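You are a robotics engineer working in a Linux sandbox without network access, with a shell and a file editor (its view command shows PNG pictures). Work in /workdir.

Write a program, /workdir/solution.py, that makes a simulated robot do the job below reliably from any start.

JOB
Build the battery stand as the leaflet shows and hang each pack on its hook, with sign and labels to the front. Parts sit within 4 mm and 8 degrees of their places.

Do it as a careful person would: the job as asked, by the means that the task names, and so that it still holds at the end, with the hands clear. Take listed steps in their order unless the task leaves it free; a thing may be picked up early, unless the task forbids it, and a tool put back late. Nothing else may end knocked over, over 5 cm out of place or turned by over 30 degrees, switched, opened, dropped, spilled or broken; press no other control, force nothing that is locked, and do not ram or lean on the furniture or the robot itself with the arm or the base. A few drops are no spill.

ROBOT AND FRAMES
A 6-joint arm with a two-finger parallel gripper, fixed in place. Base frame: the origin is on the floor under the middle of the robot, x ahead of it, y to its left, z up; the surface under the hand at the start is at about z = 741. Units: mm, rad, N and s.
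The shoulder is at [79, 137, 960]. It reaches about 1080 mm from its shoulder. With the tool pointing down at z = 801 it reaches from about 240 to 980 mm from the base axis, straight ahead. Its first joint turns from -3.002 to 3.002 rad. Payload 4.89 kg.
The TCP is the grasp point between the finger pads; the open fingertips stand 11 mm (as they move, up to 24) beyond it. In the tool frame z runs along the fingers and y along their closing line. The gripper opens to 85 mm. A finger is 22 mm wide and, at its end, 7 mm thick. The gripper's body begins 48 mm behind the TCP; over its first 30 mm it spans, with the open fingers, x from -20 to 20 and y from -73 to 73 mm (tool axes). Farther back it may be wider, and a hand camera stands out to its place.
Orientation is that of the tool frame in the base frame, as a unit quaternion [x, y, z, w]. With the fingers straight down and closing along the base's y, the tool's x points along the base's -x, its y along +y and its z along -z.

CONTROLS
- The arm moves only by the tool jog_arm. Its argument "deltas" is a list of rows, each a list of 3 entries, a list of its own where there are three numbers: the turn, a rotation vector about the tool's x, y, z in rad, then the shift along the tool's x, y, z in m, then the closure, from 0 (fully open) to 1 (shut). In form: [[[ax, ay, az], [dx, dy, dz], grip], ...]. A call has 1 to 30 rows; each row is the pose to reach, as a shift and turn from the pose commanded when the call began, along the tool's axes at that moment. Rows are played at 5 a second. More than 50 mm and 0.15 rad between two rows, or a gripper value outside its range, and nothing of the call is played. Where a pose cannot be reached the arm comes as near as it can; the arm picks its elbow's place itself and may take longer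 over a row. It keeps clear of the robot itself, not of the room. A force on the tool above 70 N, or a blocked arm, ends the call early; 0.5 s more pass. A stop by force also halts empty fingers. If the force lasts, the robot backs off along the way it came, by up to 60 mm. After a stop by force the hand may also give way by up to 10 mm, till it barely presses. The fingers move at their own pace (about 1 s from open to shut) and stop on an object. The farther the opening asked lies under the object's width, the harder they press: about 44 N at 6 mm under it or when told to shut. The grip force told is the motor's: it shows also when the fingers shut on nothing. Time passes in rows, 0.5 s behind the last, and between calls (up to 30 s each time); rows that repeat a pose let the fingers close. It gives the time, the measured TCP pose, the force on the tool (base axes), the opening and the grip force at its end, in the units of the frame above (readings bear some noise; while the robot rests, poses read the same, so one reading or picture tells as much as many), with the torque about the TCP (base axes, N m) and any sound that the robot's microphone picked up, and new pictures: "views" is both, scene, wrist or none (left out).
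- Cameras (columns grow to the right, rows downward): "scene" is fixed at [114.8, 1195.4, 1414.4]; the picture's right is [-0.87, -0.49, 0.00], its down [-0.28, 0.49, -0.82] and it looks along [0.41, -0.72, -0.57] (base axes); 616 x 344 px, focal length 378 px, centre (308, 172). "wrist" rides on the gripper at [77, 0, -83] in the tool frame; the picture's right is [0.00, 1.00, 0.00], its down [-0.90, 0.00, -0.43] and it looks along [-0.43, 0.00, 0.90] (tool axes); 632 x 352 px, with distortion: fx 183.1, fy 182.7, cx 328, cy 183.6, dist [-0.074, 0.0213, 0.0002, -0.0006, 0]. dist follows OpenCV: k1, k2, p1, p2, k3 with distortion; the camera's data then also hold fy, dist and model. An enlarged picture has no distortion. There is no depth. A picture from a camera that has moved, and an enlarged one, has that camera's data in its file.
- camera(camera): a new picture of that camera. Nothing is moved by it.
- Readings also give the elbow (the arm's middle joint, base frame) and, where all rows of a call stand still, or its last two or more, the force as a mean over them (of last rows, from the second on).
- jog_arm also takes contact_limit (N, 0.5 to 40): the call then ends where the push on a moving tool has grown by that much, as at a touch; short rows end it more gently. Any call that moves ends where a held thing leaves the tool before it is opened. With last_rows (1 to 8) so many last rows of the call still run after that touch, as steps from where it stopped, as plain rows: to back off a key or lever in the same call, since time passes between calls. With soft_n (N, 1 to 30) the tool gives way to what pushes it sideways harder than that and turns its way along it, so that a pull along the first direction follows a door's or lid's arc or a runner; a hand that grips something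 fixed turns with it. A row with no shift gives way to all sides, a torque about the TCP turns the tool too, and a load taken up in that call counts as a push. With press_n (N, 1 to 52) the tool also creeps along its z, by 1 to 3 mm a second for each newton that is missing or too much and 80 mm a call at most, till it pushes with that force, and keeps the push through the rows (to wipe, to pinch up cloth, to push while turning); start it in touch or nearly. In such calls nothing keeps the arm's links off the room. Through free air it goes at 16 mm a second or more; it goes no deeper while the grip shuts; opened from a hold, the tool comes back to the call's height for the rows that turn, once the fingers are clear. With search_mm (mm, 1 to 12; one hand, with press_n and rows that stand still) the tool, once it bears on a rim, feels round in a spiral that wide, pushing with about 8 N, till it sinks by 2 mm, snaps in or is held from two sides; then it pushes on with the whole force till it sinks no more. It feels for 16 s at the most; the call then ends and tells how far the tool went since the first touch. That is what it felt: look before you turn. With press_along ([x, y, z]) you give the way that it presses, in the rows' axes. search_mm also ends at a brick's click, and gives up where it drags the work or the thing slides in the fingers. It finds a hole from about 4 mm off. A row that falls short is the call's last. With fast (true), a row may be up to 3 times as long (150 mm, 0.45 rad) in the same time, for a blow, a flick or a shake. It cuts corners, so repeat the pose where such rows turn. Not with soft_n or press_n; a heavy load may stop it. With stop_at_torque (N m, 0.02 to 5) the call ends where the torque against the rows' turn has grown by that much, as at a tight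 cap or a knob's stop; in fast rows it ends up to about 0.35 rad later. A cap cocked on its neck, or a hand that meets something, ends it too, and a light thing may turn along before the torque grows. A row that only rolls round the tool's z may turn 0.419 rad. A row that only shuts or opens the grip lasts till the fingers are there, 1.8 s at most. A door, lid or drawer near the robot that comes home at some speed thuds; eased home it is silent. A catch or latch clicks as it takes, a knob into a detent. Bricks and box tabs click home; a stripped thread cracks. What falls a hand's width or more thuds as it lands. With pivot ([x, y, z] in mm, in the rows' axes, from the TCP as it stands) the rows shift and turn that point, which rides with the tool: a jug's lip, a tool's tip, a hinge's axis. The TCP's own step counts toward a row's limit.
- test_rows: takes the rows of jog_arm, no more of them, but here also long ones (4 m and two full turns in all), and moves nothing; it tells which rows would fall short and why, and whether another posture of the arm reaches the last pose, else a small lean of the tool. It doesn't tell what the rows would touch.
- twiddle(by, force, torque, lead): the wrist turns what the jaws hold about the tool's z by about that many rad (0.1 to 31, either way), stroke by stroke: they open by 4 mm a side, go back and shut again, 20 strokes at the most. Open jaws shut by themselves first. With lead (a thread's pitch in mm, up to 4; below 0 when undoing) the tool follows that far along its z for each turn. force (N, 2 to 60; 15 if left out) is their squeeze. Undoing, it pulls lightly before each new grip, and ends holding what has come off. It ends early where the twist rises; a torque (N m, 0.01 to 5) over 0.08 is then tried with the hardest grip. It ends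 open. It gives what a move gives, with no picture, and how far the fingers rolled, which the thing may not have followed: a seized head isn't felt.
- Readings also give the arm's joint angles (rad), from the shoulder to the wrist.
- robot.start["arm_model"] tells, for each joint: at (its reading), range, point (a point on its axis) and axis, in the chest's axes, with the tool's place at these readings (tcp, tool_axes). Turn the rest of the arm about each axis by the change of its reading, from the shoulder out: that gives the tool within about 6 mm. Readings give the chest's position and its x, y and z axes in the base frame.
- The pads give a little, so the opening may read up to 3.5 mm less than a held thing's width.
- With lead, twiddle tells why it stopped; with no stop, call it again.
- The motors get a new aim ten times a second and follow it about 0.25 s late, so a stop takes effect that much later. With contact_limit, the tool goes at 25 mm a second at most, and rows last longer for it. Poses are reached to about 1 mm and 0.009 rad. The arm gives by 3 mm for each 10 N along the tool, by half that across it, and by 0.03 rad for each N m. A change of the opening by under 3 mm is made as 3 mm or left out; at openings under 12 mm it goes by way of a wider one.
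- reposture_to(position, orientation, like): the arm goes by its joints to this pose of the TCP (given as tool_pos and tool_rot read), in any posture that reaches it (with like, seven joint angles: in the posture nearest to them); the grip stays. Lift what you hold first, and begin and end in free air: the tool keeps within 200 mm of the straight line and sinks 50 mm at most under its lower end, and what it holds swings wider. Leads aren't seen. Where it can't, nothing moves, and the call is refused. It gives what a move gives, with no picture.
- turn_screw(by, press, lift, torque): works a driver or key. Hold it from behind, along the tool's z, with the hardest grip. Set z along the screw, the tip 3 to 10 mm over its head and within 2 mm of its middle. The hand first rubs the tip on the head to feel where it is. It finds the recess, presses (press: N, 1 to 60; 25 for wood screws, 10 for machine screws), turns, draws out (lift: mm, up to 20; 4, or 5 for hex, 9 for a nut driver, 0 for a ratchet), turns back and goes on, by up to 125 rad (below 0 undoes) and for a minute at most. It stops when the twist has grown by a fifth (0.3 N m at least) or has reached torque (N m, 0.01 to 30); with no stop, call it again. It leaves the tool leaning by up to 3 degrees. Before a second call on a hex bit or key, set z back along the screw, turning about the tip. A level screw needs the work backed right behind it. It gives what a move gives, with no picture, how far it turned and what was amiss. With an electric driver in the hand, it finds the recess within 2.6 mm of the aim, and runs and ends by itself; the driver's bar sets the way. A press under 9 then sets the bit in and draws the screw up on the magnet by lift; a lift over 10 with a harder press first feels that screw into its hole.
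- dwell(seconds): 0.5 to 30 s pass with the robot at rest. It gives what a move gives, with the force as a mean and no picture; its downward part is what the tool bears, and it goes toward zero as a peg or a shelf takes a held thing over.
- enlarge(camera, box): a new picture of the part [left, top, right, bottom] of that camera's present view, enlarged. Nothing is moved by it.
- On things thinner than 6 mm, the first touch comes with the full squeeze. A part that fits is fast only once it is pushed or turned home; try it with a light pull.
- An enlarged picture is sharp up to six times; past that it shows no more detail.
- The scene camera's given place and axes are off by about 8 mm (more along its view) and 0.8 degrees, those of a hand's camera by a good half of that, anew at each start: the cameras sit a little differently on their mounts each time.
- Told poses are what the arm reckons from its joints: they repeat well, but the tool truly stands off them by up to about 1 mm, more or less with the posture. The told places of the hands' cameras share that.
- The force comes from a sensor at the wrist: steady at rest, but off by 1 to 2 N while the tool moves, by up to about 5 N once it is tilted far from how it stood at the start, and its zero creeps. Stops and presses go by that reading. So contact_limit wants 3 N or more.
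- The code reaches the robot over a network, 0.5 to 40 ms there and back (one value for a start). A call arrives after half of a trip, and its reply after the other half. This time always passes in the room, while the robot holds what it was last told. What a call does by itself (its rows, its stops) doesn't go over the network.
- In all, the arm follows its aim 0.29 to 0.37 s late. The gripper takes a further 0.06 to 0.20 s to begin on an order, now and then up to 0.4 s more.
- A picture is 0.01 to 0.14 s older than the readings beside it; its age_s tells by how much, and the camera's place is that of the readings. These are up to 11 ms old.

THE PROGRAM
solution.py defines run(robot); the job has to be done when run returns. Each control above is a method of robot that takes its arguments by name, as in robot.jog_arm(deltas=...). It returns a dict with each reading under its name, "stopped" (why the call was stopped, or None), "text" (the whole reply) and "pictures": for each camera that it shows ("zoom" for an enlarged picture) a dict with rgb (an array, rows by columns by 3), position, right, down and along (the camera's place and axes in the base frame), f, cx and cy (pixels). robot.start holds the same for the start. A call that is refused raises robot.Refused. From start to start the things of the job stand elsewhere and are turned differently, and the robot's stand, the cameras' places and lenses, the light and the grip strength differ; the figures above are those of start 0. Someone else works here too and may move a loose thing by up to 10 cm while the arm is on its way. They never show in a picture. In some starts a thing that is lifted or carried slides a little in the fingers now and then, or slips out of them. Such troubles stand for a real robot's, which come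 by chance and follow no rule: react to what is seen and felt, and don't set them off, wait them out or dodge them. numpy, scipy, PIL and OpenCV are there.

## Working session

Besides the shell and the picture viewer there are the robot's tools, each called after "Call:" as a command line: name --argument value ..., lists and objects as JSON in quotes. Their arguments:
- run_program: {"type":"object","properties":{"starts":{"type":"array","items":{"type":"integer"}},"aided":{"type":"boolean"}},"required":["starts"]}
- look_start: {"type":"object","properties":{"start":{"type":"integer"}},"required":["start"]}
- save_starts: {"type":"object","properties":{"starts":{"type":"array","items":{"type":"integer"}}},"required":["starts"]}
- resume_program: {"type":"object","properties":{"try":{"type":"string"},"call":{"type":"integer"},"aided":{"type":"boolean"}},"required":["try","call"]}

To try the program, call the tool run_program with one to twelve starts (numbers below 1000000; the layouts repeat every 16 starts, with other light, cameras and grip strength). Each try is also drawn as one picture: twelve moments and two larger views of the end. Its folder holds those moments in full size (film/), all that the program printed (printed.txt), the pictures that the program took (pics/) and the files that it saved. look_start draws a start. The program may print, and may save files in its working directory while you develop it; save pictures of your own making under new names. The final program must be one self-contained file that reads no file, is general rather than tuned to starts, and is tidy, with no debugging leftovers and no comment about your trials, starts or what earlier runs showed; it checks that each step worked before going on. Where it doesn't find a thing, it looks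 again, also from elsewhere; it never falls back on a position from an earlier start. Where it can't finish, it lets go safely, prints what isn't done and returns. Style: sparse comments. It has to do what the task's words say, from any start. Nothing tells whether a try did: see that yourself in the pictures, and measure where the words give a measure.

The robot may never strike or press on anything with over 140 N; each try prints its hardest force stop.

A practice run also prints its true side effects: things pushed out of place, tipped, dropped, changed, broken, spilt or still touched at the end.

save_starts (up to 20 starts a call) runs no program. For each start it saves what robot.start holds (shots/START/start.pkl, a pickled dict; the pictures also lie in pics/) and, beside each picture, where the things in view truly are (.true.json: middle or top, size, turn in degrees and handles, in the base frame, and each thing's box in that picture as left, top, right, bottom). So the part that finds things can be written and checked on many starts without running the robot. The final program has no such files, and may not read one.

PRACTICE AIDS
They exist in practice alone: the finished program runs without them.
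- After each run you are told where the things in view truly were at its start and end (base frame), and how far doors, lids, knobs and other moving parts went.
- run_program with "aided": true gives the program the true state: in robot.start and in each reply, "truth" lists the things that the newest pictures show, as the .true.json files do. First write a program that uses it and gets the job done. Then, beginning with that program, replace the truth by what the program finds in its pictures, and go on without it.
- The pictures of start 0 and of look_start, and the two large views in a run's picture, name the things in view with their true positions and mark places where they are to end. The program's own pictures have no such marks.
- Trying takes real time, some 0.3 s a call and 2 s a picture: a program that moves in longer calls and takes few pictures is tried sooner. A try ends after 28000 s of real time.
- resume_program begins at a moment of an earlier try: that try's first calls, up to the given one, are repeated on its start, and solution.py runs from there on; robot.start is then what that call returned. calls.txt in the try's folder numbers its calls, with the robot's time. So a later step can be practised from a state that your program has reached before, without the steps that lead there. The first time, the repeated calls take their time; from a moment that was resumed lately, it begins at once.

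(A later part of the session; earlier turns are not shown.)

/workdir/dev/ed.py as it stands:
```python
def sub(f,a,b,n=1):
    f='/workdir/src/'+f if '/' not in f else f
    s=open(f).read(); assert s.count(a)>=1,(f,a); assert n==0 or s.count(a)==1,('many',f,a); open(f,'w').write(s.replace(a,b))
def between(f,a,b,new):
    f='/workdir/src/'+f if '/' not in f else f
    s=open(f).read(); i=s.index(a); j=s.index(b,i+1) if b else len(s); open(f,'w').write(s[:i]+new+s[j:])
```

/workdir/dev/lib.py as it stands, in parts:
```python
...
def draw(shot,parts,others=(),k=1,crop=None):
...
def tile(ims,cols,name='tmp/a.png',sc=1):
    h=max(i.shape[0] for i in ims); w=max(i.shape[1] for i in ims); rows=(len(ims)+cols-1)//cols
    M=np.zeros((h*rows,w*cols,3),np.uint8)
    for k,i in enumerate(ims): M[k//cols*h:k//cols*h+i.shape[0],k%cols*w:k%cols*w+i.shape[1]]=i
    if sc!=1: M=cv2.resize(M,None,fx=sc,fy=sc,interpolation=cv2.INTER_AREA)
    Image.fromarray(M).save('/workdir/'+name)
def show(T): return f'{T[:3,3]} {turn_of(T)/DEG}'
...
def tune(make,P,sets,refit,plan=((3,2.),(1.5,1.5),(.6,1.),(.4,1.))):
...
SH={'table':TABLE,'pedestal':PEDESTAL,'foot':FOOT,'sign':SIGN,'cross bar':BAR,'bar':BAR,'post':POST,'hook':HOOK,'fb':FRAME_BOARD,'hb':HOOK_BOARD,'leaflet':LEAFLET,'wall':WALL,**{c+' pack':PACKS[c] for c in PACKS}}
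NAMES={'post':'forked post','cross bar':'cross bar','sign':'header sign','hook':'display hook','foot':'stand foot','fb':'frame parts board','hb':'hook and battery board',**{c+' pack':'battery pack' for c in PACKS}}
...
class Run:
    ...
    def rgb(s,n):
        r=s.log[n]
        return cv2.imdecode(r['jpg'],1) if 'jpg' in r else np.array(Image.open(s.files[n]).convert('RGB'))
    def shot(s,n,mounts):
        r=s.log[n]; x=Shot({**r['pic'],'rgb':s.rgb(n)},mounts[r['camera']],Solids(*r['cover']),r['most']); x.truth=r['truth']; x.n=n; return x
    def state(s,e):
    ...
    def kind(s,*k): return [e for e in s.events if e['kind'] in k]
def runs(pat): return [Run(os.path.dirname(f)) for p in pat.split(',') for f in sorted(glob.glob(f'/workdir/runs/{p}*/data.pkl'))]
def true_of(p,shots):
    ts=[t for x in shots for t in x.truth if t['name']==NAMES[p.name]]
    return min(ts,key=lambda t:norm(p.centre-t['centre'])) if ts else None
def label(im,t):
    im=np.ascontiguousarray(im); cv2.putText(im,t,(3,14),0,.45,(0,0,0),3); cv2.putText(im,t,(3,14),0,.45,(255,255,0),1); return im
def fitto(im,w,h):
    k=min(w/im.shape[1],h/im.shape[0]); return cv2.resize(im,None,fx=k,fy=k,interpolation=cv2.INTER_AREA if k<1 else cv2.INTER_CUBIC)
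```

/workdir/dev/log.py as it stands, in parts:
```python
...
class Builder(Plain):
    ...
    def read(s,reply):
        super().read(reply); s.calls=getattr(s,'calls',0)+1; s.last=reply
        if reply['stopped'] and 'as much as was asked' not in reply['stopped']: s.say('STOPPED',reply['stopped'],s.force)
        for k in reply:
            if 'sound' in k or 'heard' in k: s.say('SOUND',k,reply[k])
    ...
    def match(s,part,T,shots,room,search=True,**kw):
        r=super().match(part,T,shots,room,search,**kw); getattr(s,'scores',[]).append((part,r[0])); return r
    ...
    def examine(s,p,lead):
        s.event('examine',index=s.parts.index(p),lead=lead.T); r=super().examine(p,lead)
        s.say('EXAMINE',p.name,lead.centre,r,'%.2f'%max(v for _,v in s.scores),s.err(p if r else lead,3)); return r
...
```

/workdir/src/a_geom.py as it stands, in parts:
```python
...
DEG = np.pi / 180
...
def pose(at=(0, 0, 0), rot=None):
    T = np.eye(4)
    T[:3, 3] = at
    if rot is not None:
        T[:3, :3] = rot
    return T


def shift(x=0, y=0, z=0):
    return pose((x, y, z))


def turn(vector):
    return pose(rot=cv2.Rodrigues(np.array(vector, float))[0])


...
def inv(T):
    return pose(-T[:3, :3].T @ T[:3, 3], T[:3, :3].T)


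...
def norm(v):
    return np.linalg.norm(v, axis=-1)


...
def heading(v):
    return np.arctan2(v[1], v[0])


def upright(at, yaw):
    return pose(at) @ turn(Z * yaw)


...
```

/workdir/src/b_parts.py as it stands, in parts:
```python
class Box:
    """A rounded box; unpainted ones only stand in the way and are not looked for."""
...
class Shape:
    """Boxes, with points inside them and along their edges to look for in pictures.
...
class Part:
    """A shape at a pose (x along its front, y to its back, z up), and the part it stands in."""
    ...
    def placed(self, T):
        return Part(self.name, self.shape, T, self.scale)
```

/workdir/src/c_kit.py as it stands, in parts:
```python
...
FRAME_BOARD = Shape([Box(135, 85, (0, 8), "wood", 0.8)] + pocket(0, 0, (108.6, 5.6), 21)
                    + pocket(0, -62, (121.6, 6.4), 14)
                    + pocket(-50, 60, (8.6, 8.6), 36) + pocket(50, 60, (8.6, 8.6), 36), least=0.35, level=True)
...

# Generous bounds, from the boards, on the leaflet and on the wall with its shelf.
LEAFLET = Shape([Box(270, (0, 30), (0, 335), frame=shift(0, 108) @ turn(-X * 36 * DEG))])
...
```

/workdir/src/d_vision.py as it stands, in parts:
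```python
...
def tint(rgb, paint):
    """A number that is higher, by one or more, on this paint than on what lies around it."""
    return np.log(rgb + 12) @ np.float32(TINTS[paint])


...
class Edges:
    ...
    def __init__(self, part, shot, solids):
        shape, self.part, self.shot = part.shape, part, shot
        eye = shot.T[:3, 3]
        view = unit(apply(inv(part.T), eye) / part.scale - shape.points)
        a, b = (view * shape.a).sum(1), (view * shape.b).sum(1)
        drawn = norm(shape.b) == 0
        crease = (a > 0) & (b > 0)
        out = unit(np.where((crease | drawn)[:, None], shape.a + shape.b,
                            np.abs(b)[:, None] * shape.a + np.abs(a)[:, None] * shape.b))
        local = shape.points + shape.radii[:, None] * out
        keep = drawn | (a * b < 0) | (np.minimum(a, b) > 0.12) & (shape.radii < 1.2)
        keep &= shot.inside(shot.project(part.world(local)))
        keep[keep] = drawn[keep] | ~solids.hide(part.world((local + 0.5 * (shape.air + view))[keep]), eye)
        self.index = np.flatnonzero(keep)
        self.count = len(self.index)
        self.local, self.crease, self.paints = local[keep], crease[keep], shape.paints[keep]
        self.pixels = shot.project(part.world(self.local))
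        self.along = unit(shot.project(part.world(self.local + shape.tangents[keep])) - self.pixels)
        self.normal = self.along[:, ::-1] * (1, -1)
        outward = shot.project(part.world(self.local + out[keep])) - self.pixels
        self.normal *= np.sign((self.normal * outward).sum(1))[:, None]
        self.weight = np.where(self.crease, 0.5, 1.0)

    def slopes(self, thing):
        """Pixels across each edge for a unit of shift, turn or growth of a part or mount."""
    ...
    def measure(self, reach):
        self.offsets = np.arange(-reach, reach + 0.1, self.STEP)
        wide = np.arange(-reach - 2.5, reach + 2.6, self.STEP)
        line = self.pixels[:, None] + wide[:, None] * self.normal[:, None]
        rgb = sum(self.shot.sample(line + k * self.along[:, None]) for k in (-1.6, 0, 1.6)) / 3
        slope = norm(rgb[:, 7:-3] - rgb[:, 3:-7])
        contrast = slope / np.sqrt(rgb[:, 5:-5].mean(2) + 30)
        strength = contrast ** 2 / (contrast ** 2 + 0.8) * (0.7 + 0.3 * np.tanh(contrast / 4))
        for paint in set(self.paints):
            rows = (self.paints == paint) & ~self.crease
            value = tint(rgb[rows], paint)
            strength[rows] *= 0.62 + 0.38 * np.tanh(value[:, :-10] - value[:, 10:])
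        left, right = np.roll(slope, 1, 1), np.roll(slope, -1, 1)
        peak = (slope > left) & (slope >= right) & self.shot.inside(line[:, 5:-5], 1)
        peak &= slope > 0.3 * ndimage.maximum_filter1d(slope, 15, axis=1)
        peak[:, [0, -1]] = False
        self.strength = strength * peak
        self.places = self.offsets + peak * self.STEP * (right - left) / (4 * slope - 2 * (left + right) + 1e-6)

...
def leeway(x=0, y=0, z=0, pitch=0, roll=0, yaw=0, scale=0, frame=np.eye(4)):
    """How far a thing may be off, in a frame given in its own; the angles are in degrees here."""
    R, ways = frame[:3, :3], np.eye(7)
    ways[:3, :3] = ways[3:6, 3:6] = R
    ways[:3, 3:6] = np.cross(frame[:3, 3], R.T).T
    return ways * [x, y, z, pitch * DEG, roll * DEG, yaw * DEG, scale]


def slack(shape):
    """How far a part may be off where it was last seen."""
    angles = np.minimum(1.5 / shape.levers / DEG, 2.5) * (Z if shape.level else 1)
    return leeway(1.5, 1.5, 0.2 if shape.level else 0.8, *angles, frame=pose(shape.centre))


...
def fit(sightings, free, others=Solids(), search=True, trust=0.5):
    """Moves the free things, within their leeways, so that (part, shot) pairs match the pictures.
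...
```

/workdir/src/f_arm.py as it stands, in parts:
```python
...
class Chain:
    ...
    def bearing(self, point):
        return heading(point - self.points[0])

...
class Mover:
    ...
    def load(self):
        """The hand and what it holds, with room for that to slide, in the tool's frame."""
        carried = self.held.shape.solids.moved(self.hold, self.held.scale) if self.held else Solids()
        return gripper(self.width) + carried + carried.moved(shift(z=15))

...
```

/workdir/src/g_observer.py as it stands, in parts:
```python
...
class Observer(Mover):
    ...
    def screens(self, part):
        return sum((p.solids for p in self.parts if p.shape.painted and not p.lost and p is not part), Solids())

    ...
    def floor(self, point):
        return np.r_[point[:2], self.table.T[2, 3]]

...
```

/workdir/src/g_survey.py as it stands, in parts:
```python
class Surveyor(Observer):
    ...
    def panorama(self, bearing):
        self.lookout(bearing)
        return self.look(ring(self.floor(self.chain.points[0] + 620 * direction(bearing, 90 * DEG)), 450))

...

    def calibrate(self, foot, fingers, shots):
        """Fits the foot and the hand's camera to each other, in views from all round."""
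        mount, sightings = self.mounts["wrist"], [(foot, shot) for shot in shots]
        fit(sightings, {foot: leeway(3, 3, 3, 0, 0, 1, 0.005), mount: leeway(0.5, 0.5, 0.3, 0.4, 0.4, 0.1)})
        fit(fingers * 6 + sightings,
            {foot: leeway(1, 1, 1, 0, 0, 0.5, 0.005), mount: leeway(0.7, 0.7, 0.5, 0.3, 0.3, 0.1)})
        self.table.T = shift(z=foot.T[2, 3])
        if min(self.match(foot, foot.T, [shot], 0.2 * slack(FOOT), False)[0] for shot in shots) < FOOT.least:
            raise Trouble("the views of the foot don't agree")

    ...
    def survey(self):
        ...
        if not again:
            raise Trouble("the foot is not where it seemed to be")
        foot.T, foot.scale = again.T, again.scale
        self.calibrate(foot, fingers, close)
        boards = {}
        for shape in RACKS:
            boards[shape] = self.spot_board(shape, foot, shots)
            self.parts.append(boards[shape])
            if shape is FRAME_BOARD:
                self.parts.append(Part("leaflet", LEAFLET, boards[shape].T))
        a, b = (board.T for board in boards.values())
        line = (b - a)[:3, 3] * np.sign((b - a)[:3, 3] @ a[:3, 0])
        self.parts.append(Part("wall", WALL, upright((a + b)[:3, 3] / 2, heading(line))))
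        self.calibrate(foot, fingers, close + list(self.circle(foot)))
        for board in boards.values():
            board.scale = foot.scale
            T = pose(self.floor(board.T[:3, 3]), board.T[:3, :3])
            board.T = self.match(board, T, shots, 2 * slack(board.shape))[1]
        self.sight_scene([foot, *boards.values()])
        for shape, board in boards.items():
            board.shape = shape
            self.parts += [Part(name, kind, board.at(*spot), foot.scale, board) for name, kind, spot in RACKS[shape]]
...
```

```bash
cd /workdir && cat > dev/t_pres.py <<'EOF'
exec(open('/workdir/dev/lib.py').read())
out=[]
for R in runs(sys.argv[1]):
    for k,e in enumerate(R.events):
        if e['kind'] not in('measure','ghost') or 'shots' not in e: continue
        B=R.state(e)
        items=[(e['index'],e['shots'],e['T'])] if e['kind']=='ghost' else [(i,s,B.parts[i].T) for i,s in zip(e['index'],e['shots'])]
        for i,ns,T in items:
            p=B.parts[i]
            if p.name not in NAMES: continue
            shots=[B.shot(n) for n in ns]
            sc,T2=B.match(p,T,shots,slack(p.shape))
            g=p.placed(T2); t=true_of(g,shots)
            d=norm(g.centre-t['centre']) if t else 999
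            out.append(dict(run=R.name,d=R.d,k=k,kind=e['kind'],i=i,ns=ns,T=T2,name=p.name,score=sc,err=d,many=len(items),tilt=t and t['tilt']))
pickle.dump(out,open(sys.argv[2],'wb'))
EOF
export OMP_NUM_THREADS=1; time (python dev/t_pres.py 013,014_start0,014_start2,014_start3,014_start4,014_start6 tmp/pres1.pkl & python dev/t_pres.py 014_start7,014_start9,014_start1 tmp/pres2.pkl; wait)
cat > dev/t_pres2.py <<'EOF'
import pickle,numpy as np
np.set_printoptions(precision=2,suppress=True,linewidth=170)
L=pickle.load(open('tmp/pres1.pkl','rb'))+pickle.load(open('tmp/pres2.pkl','rb'))
for n in sorted({r['name'] for r in L}):
    a=np.sort([r['score'] for r in L if r['name']==n and r['err']<4]); b=np.sort([r['score'] for r in L if r['name']==n and r['err']>=4])
    print(n,len(a),'pos',a[:8],np.median(a).round(2),len(b),'neg',b[::-1][:8])
EOF
python dev/t_pres2.py
```

```text
blue pack 29 pos [0.6  0.73 0.73 0.74 0.75 0.75 0.76 0.78] 0.8 17 neg [0.1  0.07 0.06 0.06 0.06 0.06 0.06 0.05]
cross bar 108 pos [0.23 0.25 0.27 0.28 0.33 0.34 0.35 0.37] 0.55 23 neg [0.21 0.2  0.19 0.18 0.17 0.17 0.17 0.17]
fb 2 pos [0.4 0.4] 0.4 0 neg []
foot 73 pos [0.64 0.68 0.69 0.72 0.72 0.73 0.73 0.73] 0.79 0 neg []
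green pack 29 pos [0.66 0.68 0.72 0.74 0.76 0.76 0.77 0.78] 0.82 17 neg [0.12 0.11 0.11 0.1  0.1  0.1  0.09 0.09]
hook 163 pos [0.22 0.25 0.29 0.31 0.37 0.41 0.42 0.42] 0.55 57 neg [0.15 0.14 0.14 0.13 0.12 0.12 0.12 0.1 ]
orange pack 29 pos [0.54 0.61 0.67 0.67 0.68 0.69 0.71 0.72] 0.75 16 neg [0.06 0.06 0.06 0.05 0.05 0.05 0.05 0.04]
post 196 pos [0.51 0.57 0.63 0.63 0.63 0.64 0.64 0.64] 0.72 37 neg [0.22 0.2  0.2  0.18 0.18 0.18 0.17 0.17]
sign 34 pos [0.51 0.64 0.68 0.69 0.69 0.69 0.7  0.7 ] 0.73 19 neg [0.32 0.23 0.21 0.21 0.21 0.21 0.2  0.18]
real	0m29.720s
user	0m51.663s
sys	0m1.563s
```

```bash
cd /workdir && cat > dev/t_pres3.py <<'EOF'
exec(open('/workdir/dev/lib.py').read())
L=pickle.load(open('tmp/pres1.pkl','rb'))+pickle.load(open('tmp/pres2.pkl','rb'))
ims=[]
for name,n in (('cross bar',5),('hook',4)):
  for r in sorted([r for r in L if r['name']==name and r['err']<4],key=lambda r:r['score'])[:n]:
    R=Run(r['d']); B=R.state(R.events[r['k']]); p=B.parts[r['i']]; g=p.placed(r['T'])
    for x in r['ns']:
        ims.append(label(fitto(draw(B.shot(x),[g],B.screens(p)),440,250),f"{r['run']} {r['k']} {r['score']:.2f} err {r['err']:.1f} n{r['many']}"))
tile(ims,4)
EOF
python dev/t_pres3.py
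```

```text
(no output)
```

View /workdir/tmp/a.png

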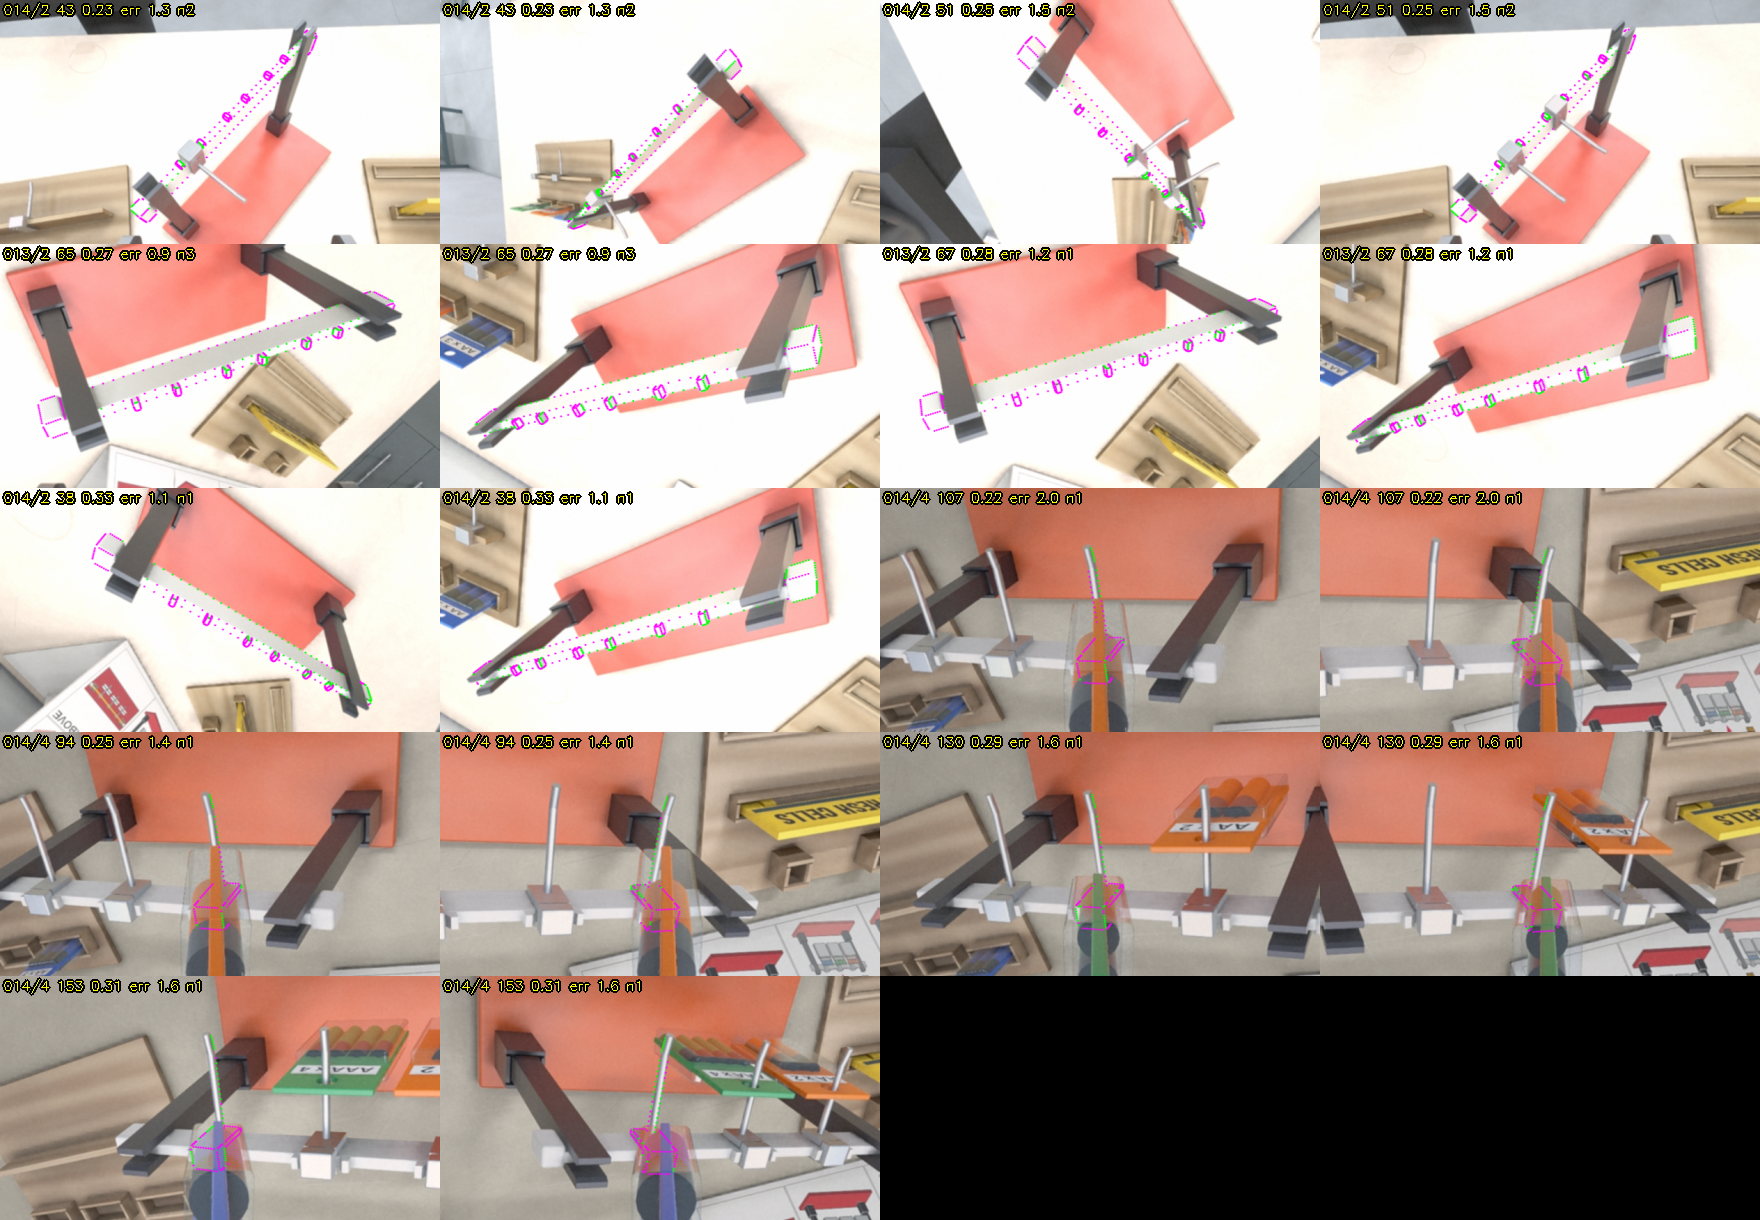

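```bash
cd /workdir && cat > tmp/e.py <<'EOF'
exec(open('dev/ed.py').read())
sub('d_vision.py','''            value = tint(rgb[rows], paint)
            strength[rows] *= 0.62 + 0.38 * np.tanh(value[:, :-10] - value[:, 10:])
''','''            value = tint(rgb[rows], paint)
            strength[rows] *= 0.62 + 0.38 * np.tanh(value[:, :-10] - value[:, 10:] + 2 * glare[rows, 10:])
''')
sub('d_vision.py','''        for paint in set(self.paints):
''','''        # A pale part melts into overexposed ground, so an edge that is missing there counts for little.
        glare = np.clip((rgb.mean(2) - 225) / 20, 0, 1) * np.isin(self.paints, ("white", "steel"))[:, None]
        middle = len(wide) // 2
        self.weight = np.where(self.crease, 0.5, 1.0) * (1 - 0.7 * glare[:, middle - 4:middle + 5].min(1))
        for paint in set(self.paints):
''')
sub('d_vision.py','''        self.weight = np.where(self.crease, 0.5, 1.0)

''','''
''')
EOF
python tmp/e.py; export OMP_NUM_THREADS=1; (python dev/t_pres.py 013,014_start0,014_start2,014_start3,014_start4,014_start6 tmp/pres1.pkl & python dev/t_pres.py 014_start7,014_start9,014_start1 tmp/pres2.pkl; wait); cat >> dev/t_pres2.py <<'EOF'
for n in ('cross bar','hook'):
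  for run in sorted({r['run'] for r in L}):
    print(n,run,np.sort([r['score'] for r in L if r['name']==n and r['err']<4 and r['run']==run])[:5],np.sort([r['score'] for r in L if r['name']==n and r['err']>=4 and r['run']==run])[::-1][:3])
EOF
python dev/t_pres2.py | grep -E "bar|hook"
```

```text
cross bar 108 pos [0.39 0.43 0.47 0.48 0.48 0.48 0.48 0.48] 0.56 23 neg [0.21 0.2  0.19 0.18 0.17 0.17 0.17 0.17]
hook 163 pos [0.22 0.25 0.29 0.31 0.42 0.42 0.44 0.44] 0.57 57 neg [0.16 0.14 0.13 0.12 0.12 0.11 0.11 0.11]
cross bar 013/1 [0.48 0.48 0.5  0.5  0.51] []
cross bar 013/2 [0.47 0.48] [0.17 0.15]
cross bar 014/0 [0.48 0.53 0.55 0.58 0.58] [0.14 0.11]
cross bar 014/12 [0.53 0.53 0.57 0.57 0.58] [0.17 0.14]
cross bar 014/13 [] []
cross bar 014/14 [0.52 0.52 0.53 0.56 0.56] [0.15 0.06]
cross bar 014/15 [0.48 0.48 0.51 0.53 0.57] [0.15 0.06]
cross bar 014/2 [0.39 0.43 0.5  0.52 0.53] [0.17 0.17 0.16]
cross bar 014/3 [0.51 0.51 0.55 0.55 0.56] [0.21 0.09]
cross bar 014/4 [0.48 0.52 0.55 0.55 0.57] [0.18 0.11]
cross bar 014/6 [0.53 0.55 0.55 0.56 0.57] [0.19 0.09]
cross bar 014/7 [0.55 0.55 0.55 0.57 0.57] [0.09]
cross bar 014/9 [0.51 0.53 0.53 0.53 0.53] [0.2  0.09]
hook 013/1 [0.5  0.53 0.54 0.55 0.55] []
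hook 013/2 [] []
hook 014/0 [0.5  0.51 0.52 0.52 0.52] [0.16 0.13 0.1 ]
hook 014/12 [0.47 0.51 0.53 0.54 0.57] [0.11 0.1  0.09]
hook 014/13 [] []
hook 014/14 [0.42 0.42 0.48 0.49 0.5 ] [0.1  0.09 0.06]
hook 014/15 [0.46 0.5  0.53 0.53 0.53] [0.11 0.08 0.07]
hook 014/2 [0.44 0.46 0.52 0.52 0.54] [0.08 0.08 0.08]
hook 014/3 [0.49 0.54 0.54 0.56 0.57] [0.09 0.08 0.08]
hook 014/4 [0.22 0.25 0.29 0.31 0.47] [0.12 0.1  0.09]
hook 014/6 [0.5  0.54 0.55 0.56 0.56] [0.12 0.1  0.09]
hook 014/7 [0.44 0.47 0.49 0.5  0.55] [0.11 0.08 0.08]
hook 014/9 [0.47 0.48 0.49 0.55 0.55] [0.14 0.11 0.11]
```

```bash
cd /workdir && cat > dev/t_exam.py <<'EOF'
exec(open('/workdir/dev/lib.py').read())
for R in runs(sys.argv[1]):
    seen=[]
    for k,e in enumerate(R.events):
        if e['kind']!='examine': continue
        B=R.state(e); p=B.parts[e['index']]; lead=p.placed(e['lead'])
        if sum(norm(lead.centre-c)<10 for c in seen)>=1: continue
        seen.append(lead.centre)
        row=[]
        for name in [p.name]+[n for n in ('cross bar','hook','post','sign','orange pack') if n!=p.name]:
            B=R.state(e); 
            if name==p.name: q=B.parts[e['index']]
            else: q=Part(name,SH[name],e['lead'],p.scale); q.lost=True; B.parts.append(q)
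            res=[]; m=B.match
            def match(*a,**k): r=m(*a,**k); res.append(r); return r
            B.match=match; B.examine(q,q.placed(e['lead']))
            sc,T=max(res,key=lambda r:r[0]); g=q.placed(T); t=true_of(g,q.shots)
            row.append('%s %.2f (%.0f)'%(name,sc,norm(g.centre-t['centre']) if t else 999))
        print(R.name,k,' | '.join(row),flush=True)
EOF
export OMP_NUM_THREADS=1; time (python dev/t_exam.py 013,014_start0,014_start2 > tmp/x1 & python dev/t_exam.py 014_start4,014_start6,014_start7,014_start1 > tmp/x2; wait); cat tmp/x1 tmp/x2
```

```text
Still running in the background as job /tmp/bash_jobs.1000/c6f5b172b615 (pid 4480).
```

```bash
cd /workdir && cat tmp/x1 tmp/x2; cat > tmp/l.py <<'EOF'
exec(open('/workdir/dev/lib.py').read())
ims=[]
for R in runs('014_start13,014_start2,014_start7,014_start9'):
    e=R.kind('scene')[0]; B=R.state(e)
    sp=R.kind('spot'); f=sp[1]['first']
    ns=[f-6,f-4,f-2,e['first']]
    for n in ns: ims.append(label(fitto(R.rgb(n),480,280),f'{R.name} {n}'))
    print([t for t in R.log[e['first']]['truth'] if 'leaf' in t['name']], [t['name'] for t in R.log[e['first']]['truth']])
tile(ims,4)
EOF
python tmp/l.py
```

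```text
013/2 31 cross bar 0.52 (1) | hook 0.37 (369) | post 0.37 (167) | sign 0.24 (136) | orange pack 0.22 (347)
013/2 34 cross bar 0.38 (445) | hook 0.32 (16) | post 0.50 (193) | sign 0.21 (578) | orange pack 0.42 (44)
013/2 35 cross bar 0.39 (455) | hook 0.33 (17) | post 0.42 (227) | sign 0.30 (569) | orange pack 0.30 (72)
013/2 40 cross bar 0.50 (1) | hook 0.40 (368) | post 0.36 (167) | sign 0.23 (136) | orange pack 0.26 (364)
013/2 41 cross bar 0.24 (426) | hook 0.25 (54) | post 0.54 (193) | sign 0.23 (580) | orange pack 0.38 (52)
013/2 42 cross bar 0.35 (452) | hook 0.53 (92) | post 0.42 (237) | sign 0.37 (567) | orange pack 0.71 (9)
013/2 45 cross bar 0.44 (2) | hook 0.41 (370) | post 0.35 (168) | sign 0.23 (135) | orange pack 0.24 (347)
013/2 49 cross bar 0.41 (452) | hook 0.32 (16) | post 0.40 (221) | sign 0.33 (571) | orange pack 0.54 (50)
013/2 60 cross bar 0.30 (160) | hook 0.30 (517) | post 0.60 (322) | sign 0.40 (59) | orange pack 0.32 (530)
013/2 69 cross bar 0.28 (325) | hook 0.32 (402) | post 0.30 (292) | sign 0.25 (202) | orange pack 0.51 (338)
013/2 70 cross bar 0.31 (316) | hook 0.35 (414) | post 0.40 (315) | sign 0.32 (155) | orange pack 0.60 (339)
013/2 71 cross bar 0.42 (204) | hook 0.26 (55) | post 0.41 (207) | sign 0.19 (470) | orange pack 0.26 (64)
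013/2 72 cross bar 0.25 (330) | hook 0.39 (399) | post 0.40 (292) | sign 0.24 (233) | orange pack 0.63 (340)
013/2 73 cross bar 0.35 (385) | hook 0.27 (564) | post 0.43 (322) | sign 0.72 (1) | orange pack 0.27 (525)
013/2 78 cross bar 0.31 (357) | hook 0.37 (489) | post 0.37 (296) | sign 0.28 (195) | orange pack 0.67 (339)
013/2 79 cross bar 0.32 (427) | hook 0.45 (437) | post 0.39 (321) | sign 0.29 (186) | orange pack 0.66 (338)
013/2 81 cross bar 0.30 (309) | hook 0.41 (460) | post 0.45 (300) | sign 0.28 (210) | orange pack 0.71 (339)
013/2 82 cross bar 0.30 (451) | hook 0.46 (568) | post 0.40 (449) | sign 0.31 (182) | orange pack 0.53 (525)
013/2 83 cross bar 0.30 (365) | hook 0.31 (561) | post 0.45 (321) | sign 0.26 (29) | orange pack 0.36 (561)
013/2 85 cross bar 0.32 (331) | hook 0.31 (17) | post 0.35 (220) | sign 0.31 (568) | orange pack 0.23 (68)
013/2 89 cross bar 0.39 (365) | hook 0.43 (445) | post 0.43 (297) | sign 0.30 (208) | orange pack 0.67 (338)
013/2 91 cross bar 0.25 (284) | hook 0.38 (374) | post 0.39 (308) | sign 0.25 (186) | orange pack 0.66 (338)
013/2 92 cross bar 0.32 (333) | hook 0.44 (561) | post 0.45 (287) | sign 0.41 (183) | orange pack 0.49 (447)
013/2 93 cross bar 0.29 (448) | hook 0.41 (654) | post 0.42 (366) | sign 0.32 (173) | orange pack 0.50 (533)
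013/2 98 cross bar 0.23 (320) | hook 0.52 (97) | post 0.40 (214) | sign 0.43 (578) | orange pack 0.43 (94)
013/2 101 cross bar 0.23 (288) | hook 0.66 (3) | post 0.39 (213) | sign 0.28 (575) | orange pack 0.83 (152)
013/2 103 cross bar 0.29 (391) | hook 0.40 (422) | post 0.37 (372) | sign 0.29 (168) | orange pack 0.50 (339)
014/0 55 hook 0.50 (1) | cross bar 0.17 (455) | post 0.51 (380) | sign 0.25 (545) | orange pack 0.26 (107)
014/4 188 sign 0.22 (128) | cross bar 0.17 (149) | hook 0.22 (255) | post 0.48 (122) | orange pack 0.36 (107)
014/4 189 sign 0.30 (95) | cross bar 0.25 (146) | hook 0.28 (87) | post 0.33 (102) | orange pack 0.51 (109)
014/4 190 sign 0.72 (2) | cross bar 0.30 (52) | hook 0.36 (147) | post 0.26 (99) | orange pack 0.50 (137)
014/6 14 post 0.82 (1) | cross bar 0.22 (217) | hook 0.48 (314) | sign 0.16 (276) | orange pack 0.29 (349)
014/6 40 post 0.81 (1) | cross bar 0.23 (281) | hook 0.34 (330) | sign 0.26 (263) | orange pack 0.24 (277)
014/6 67 hook 0.51 (1) | cross bar 0.23 (83) | post 0.21 (69) | sign 0.23 (393) | orange pack 0.47 (287)
014/6 79 hook 0.55 (1) | cross bar 0.28 (113) | post 0.24 (119) | sign 0.24 (306) | orange pack 0.28 (182)
014/7 30 cross bar 0.71 (1) | hook 0.48 (559) | post 0.54 (211) | sign 0.21 (98) | orange pack 0.31 (558)
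014/7 65 orange pack 0.81 (1) | cross bar 0.25 (162) | hook 0.33 (167) | post 0.28 (132) | sign 0.28 (353)
[{'name': 'stand leaflet', 'centre': [861.0, 594.0, 863.0], 'size': [420.0, 193.0, 265.0], 'yaw': -98.0, 'tilt': 0, 'foot_top_z': [730.0, 996.0]}] ['stand foot', 'forked post', 'forked post', 'cross bar', 'header sign', 'display hook', 'battery pack', 'display hook', 'battery pack', 'display hook', 'battery pack', 'frame parts board', 'hook and battery board', 'stand leaflet']
[{'name': 'stand leaflet', 'centre': [846.0, 492.0, 864.0], 'size': [420.0, 193.0, 265.0], 'yaw': -96.0, 'tilt': 0, 'foot_top_z': [732.0, 997.0]}] ['stand foot', 'forked post', 'forked post', 'cross bar', 'header sign', 'display hook', 'battery pack', 'display hook', 'battery pack', 'display hook', 'battery pack', 'hook and battery board', 'frame parts board', 'stand leaflet']
[{'name': 'stand leaflet', 'centre': [840.0, 766.0, 863.0], 'size': [420.0, 193.0, 265.0], 'yaw': -90.0, 'tilt': 0, 'foot_top_z': [730.0, 996.0]}] ['stand foot', 'forked post', 'forked post', 'cross bar', 'header sign', 'display hook', 'battery pack', 'display hook', 'battery pack', 'display hook', 'battery pack', 'frame parts board', 'hook and battery board', 'stand leaflet']
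[] ['stand foot', 'forked post', 'forked post', 'cross bar', 'header sign', 'display hook', 'battery pack', 'display hook', 'battery pack', 'display hook', 'battery pack', 'hook and battery board', 'frame parts board']
```

View /workdir/tmp/a.png

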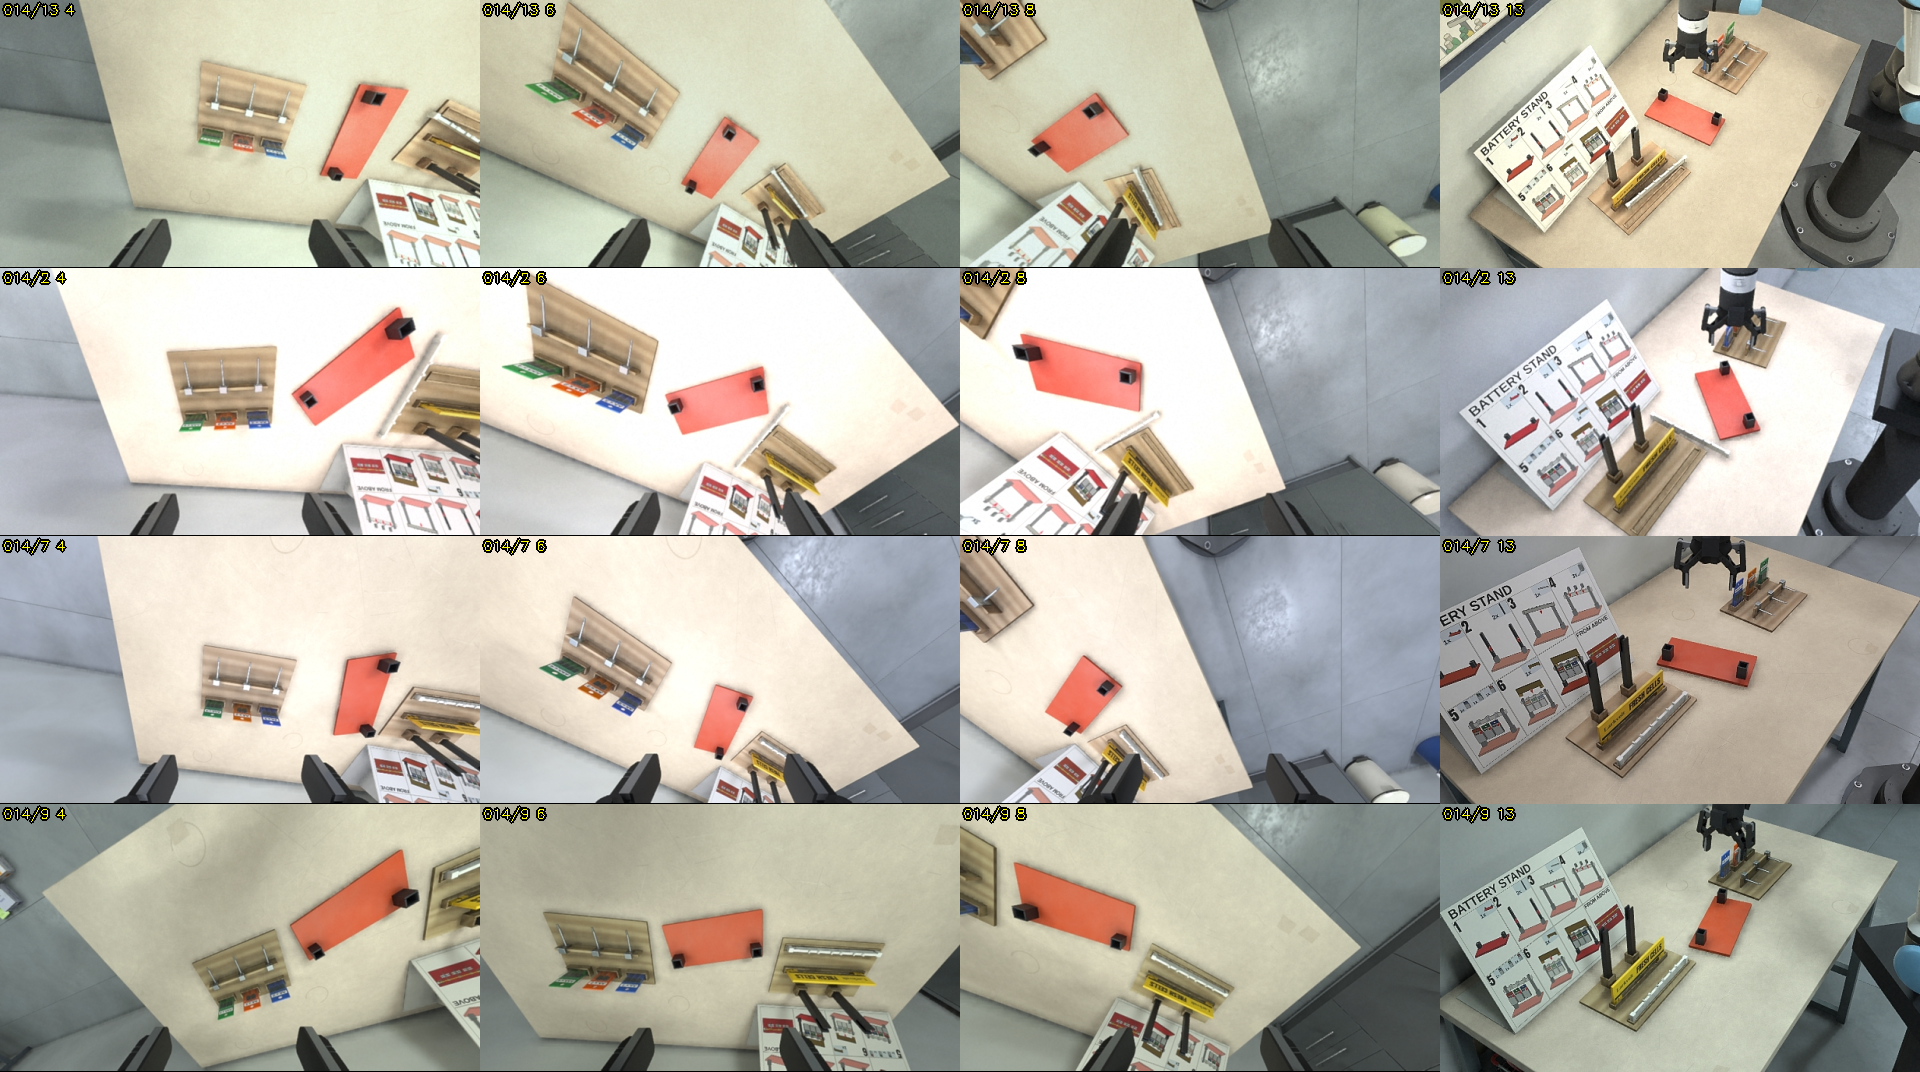

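```bash
cd /workdir && kill -- -$(cat /tmp/bash_jobs.1000/c6f5b172b615/pid) 2>/dev/null; cat > dev/t_leaf.py <<'EOF'
exec(open('/workdir/dev/lib.py').read())
ims=[]
def make(w=210,L=325,a=36,y=-96,z=0): return Shape([Box(w,(0,2),(0,L),"white",frame=shift(0,y,z)@turn(-X*a*DEG))],level=True)
sets=[]
for R in runs('014'):
    e=R.kind('scene')[0]; B=R.state(R.events[R.events.index(e)+1] if False else [x for x in R.events if x['call']>e['call']][0])
    f=R.kind('spot')[1]['first']; shots=[B.shot(n) for n in (f-6,f-4,f-2,e['first'])]
    ts=[t for r in R.log for t in r['truth'] if 'leaf' in t['name']]
    t=ts[0]; B.parts=[p for p in B.parts if p.name!='leaflet']
    p=Part('leaflet',make(),upright(B.floor(np.array(t['centre'])),t['yaw']*DEG))
    sets.append(([(p,s) for s in shots],B.screens(p)))
P=tune(make,dict(w=210,L=325,a=36,y=-96,z=0),sets,lambda:np.mean([fit(s,{s[0][0]:leeway(1,1,0,0,0,.4)},o) for s,o in sets]),((8,3.),(4,2.),(2,1.5),(1,1)))
for s,o in sets[:4]: ims+=[fitto(draw(x,[p],o),480,280) for p,x in s]
tile(ims,4)
EOF
export OMP_NUM_THREADS=1; time python dev/t_leaf.py
```

```text
{'w': 208.75, 'L': 321.0, 'a': 28.5, 'y': -92.75, 'z': 2.5} 0.673195627343874
real	0m23.145s
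user	0m22.724s
sys	0m0.182s
```

View /workdir/tmp/a.png

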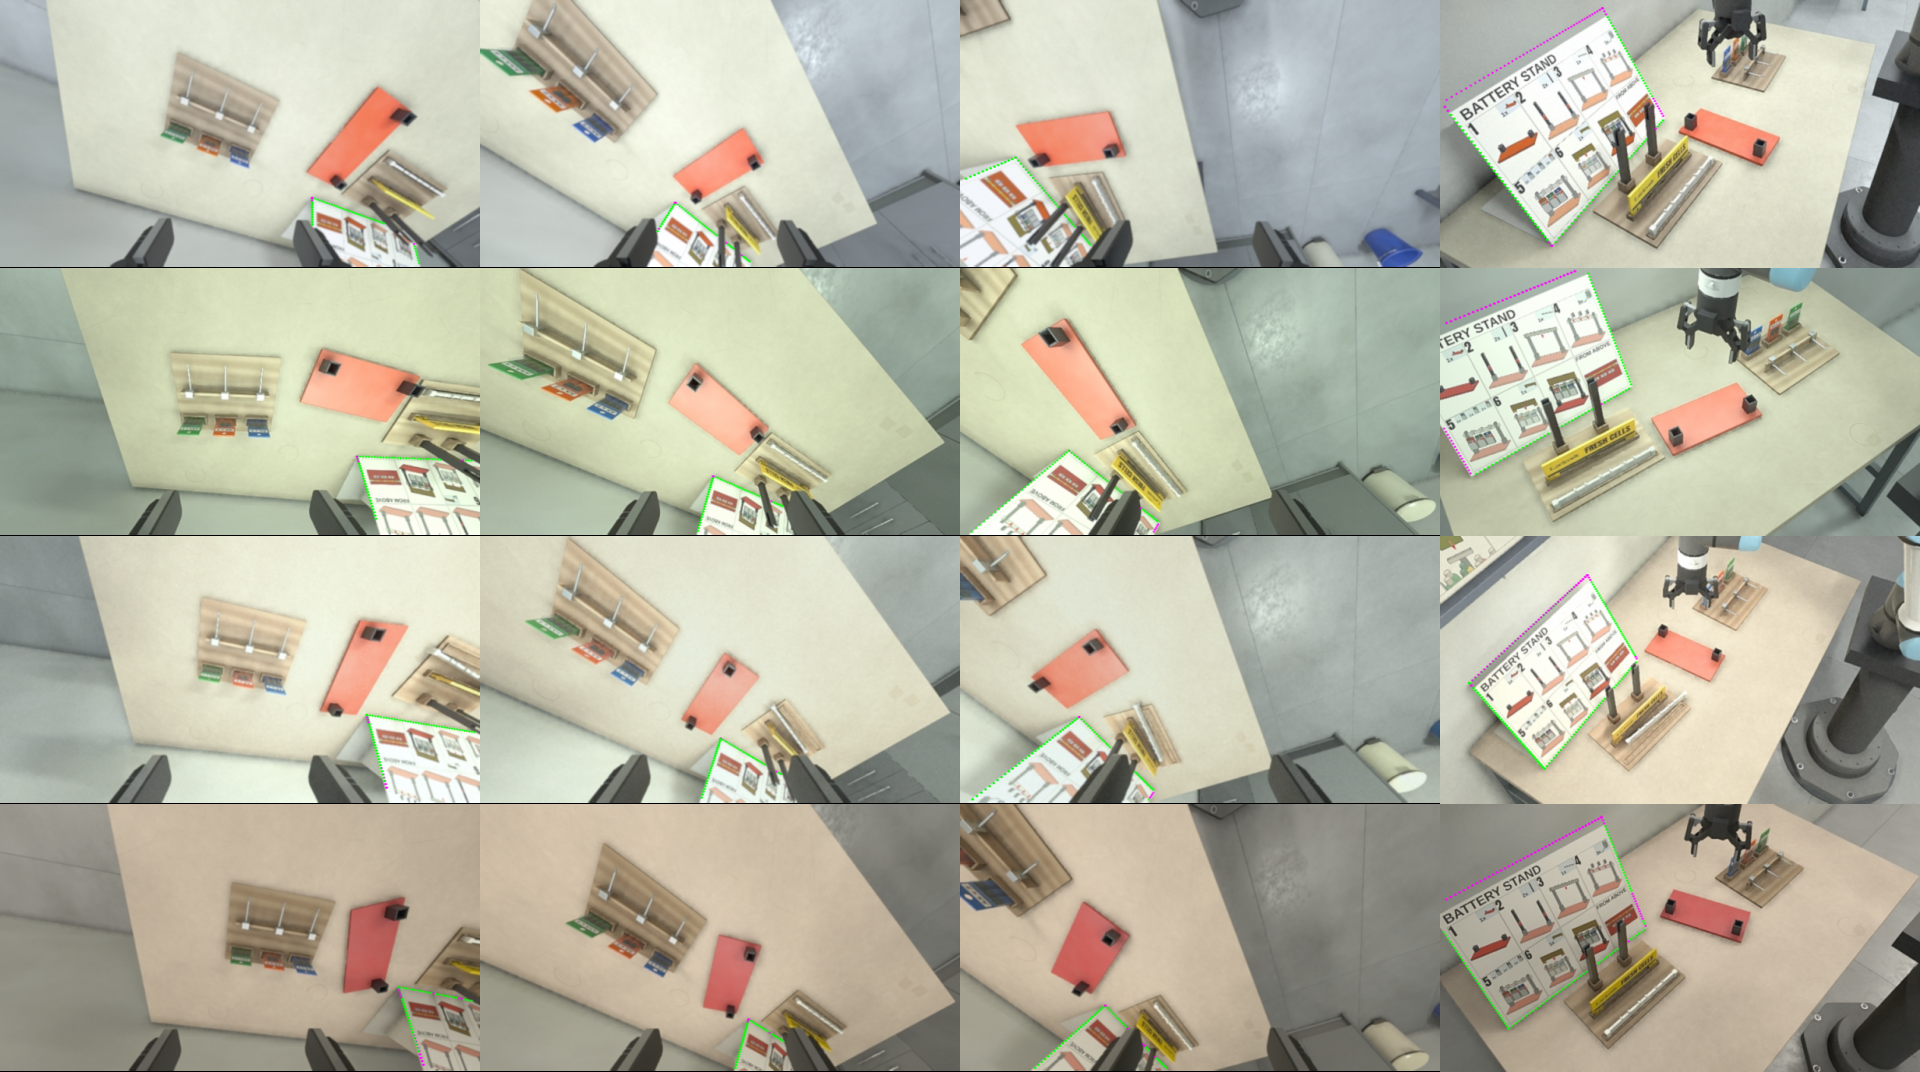

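```bash
cd /workdir && cat > tmp/e.py <<'EOF'
exec(open('dev/ed.py').read())
between('c_kit.py','# Generous bounds','TABLE = ','''LEAFLET = Shape([Box(209, (0, 2), (0, 297), "white", frame=shift(0, -93, 2.5) @ turn(-X * 28 * DEG)),
                 Box(208, (-15, 96), (0, 130)), Box(208, (48, 90), (0, 250))], least=0.4, level=True)
# Generous bounds on the wall and its shelf, from the line of the boards.
WALL = Shape([Box(1500, (355, 600), (0, 1200)), Box(1500, (160, 600), (585, 1200))])
''')
sub('g_survey.py','''            if shape is FRAME_BOARD:
                self.parts.append(Part("leaflet", LEAFLET, boards[shape].T))
''','')
sub('g_survey.py','''        self.calibrate(foot, fingers, close + list''','''        self.parts.append(self.spot_leaflet(upright(a[:3, 3], heading(line)), shots))
        self.calibrate(foot, fingers, close + list''')
sub('g_survey.py','''    def calibrate(''','''    def spot_leaflet(self, board, shots):
        """Looks for the leaflet's easel behind a board's pose."""
        leaflet = Part("leaflet", LEAFLET)
        for _ in range(2):
            fits = [self.match(leaflet, board @ shift(x, 213), shots, leeway(12, 10, 0.5, 0, 0, 2))
                    for x in range(-120, 121, 40)]
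            score, leaflet.T = max(fits, key=lambda f: f[0])
            if score > LEAFLET.least:
                break
            shots = shots + [self.panorama(self.chain.bearing(board[:3, 3]))]
        return leaflet

    def calibrate(''')
EOF
python tmp/e.py; cat > dev/t_leaf.py <<'EOF'
exec(open('/workdir/dev/lib.py').read())
ims=[]
for R in runs('013,014'):
    e=R.kind('calibrate')[1]; B=R.state(e); B.parts=[p for p in B.parts if p.name!='leaflet']
    f=R.kind('spot')[1]['first']; shots=[B.shot(n) for n in (f-6,f-4,f-2)]
    t=[t for r in R.log for t in r['truth'] if 'leaf' in t['name']][0]
    fb,wall=[next(p for p in B.parts if p.name==n) for n in('fb','wall')]
    p=B.spot_leaflet(pose(fb.T[:3,3],wall.T[:3,:3]),shots)
    print(R.name,(p.T[:3,3]-t['centre'])@p.T[:3,:3],heading(p.T[:3,0])/DEG-t['yaw'],B.match(p,p.T,shots,slack(LEAFLET),False)[0], 'wall from leaflet',show(inv(p.T)@wall.T@shift(y=355)))
EOF
export OMP_NUM_THREADS=1; time python dev/t_leaf.py
```

```text
013/1 [  -0.27    5.58 -134.66] -1.2203645026129095 0.6783429771461615 wall from leaflet [343.73 151.47  -1.19] [0.   0.   3.13]
013/2 [   3.24   -1.35 -133.2 ] 0.43743066544709563 0.6506486471830342 wall from leaflet [258.67 133.89   0.24] [0.   0.   0.63]
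014/0 [  -2.32    2.09 -133.46] 0.33584546206375876 0.6712732989157629 wall from leaflet [278.46 147.93  -1.49] [ 0.   0.  -0.1]
014/12 [   0.79   -2.64 -131.43] 0.5718512874761359 0.7691890786552817 wall from leaflet [335.28 114.96   0.17] [ 0.    0.   -3.69]
014/13 [   4.78   -7.7  -130.7 ] 0.09906338270621973 0.7412201241531859 wall from leaflet [309.37 141.3    1.68] [0.   0.   1.26]
014/14 [   0.55   -0.14 -131.67] -0.43095503874987173 0.6429754158005007 wall from leaflet [307.88 172.01  -1.08] [0.   0.   2.92]
014/15 [  -0.93    0.26 -132.74] -0.326424671937545 0.7050310538787593 wall from leaflet [272.95 123.59  -1.1 ] [ 0.    0.   -1.12]
014/2 [   2.51   -1.39 -133.2 ] 0.4571227550319463 0.6374293764531219 wall from leaflet [258.66 134.07  -0.18] [0.   0.   0.68]
014/3 [  -5.18    4.33 -136.12] 0.6593230220849406 0.5656945827492875 wall from leaflet [322.02 138.54   1.49] [0.   0.   1.79]
014/4 [   1.24    0.6  -133.24] -0.4456564697074157 0.7709625572711416 wall from leaflet [245.77 144.24  -0.19] [0.  0.  1.1]
014/6 [   0.53    0.64 -132.59] -0.8769383206198285 0.7472804785648929 wall from leaflet [339.63 132.18  -0.12] [0.   0.   0.45]
014/7 [  -3.2     3.75 -133.49] -0.60236561257895 0.6642719588376438 wall from leaflet [347.17 140.39  -2.86] [0.   0.   1.96]
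014/9 [  -0.07    2.49 -134.18] 0.015927365334135857 0.6310578825466369 wall from leaflet [344.69 127.66  -0.56] [ 0.    0.   -0.59]
real	0m4.514s
user	0m4.275s
sys	0m0.089s
```

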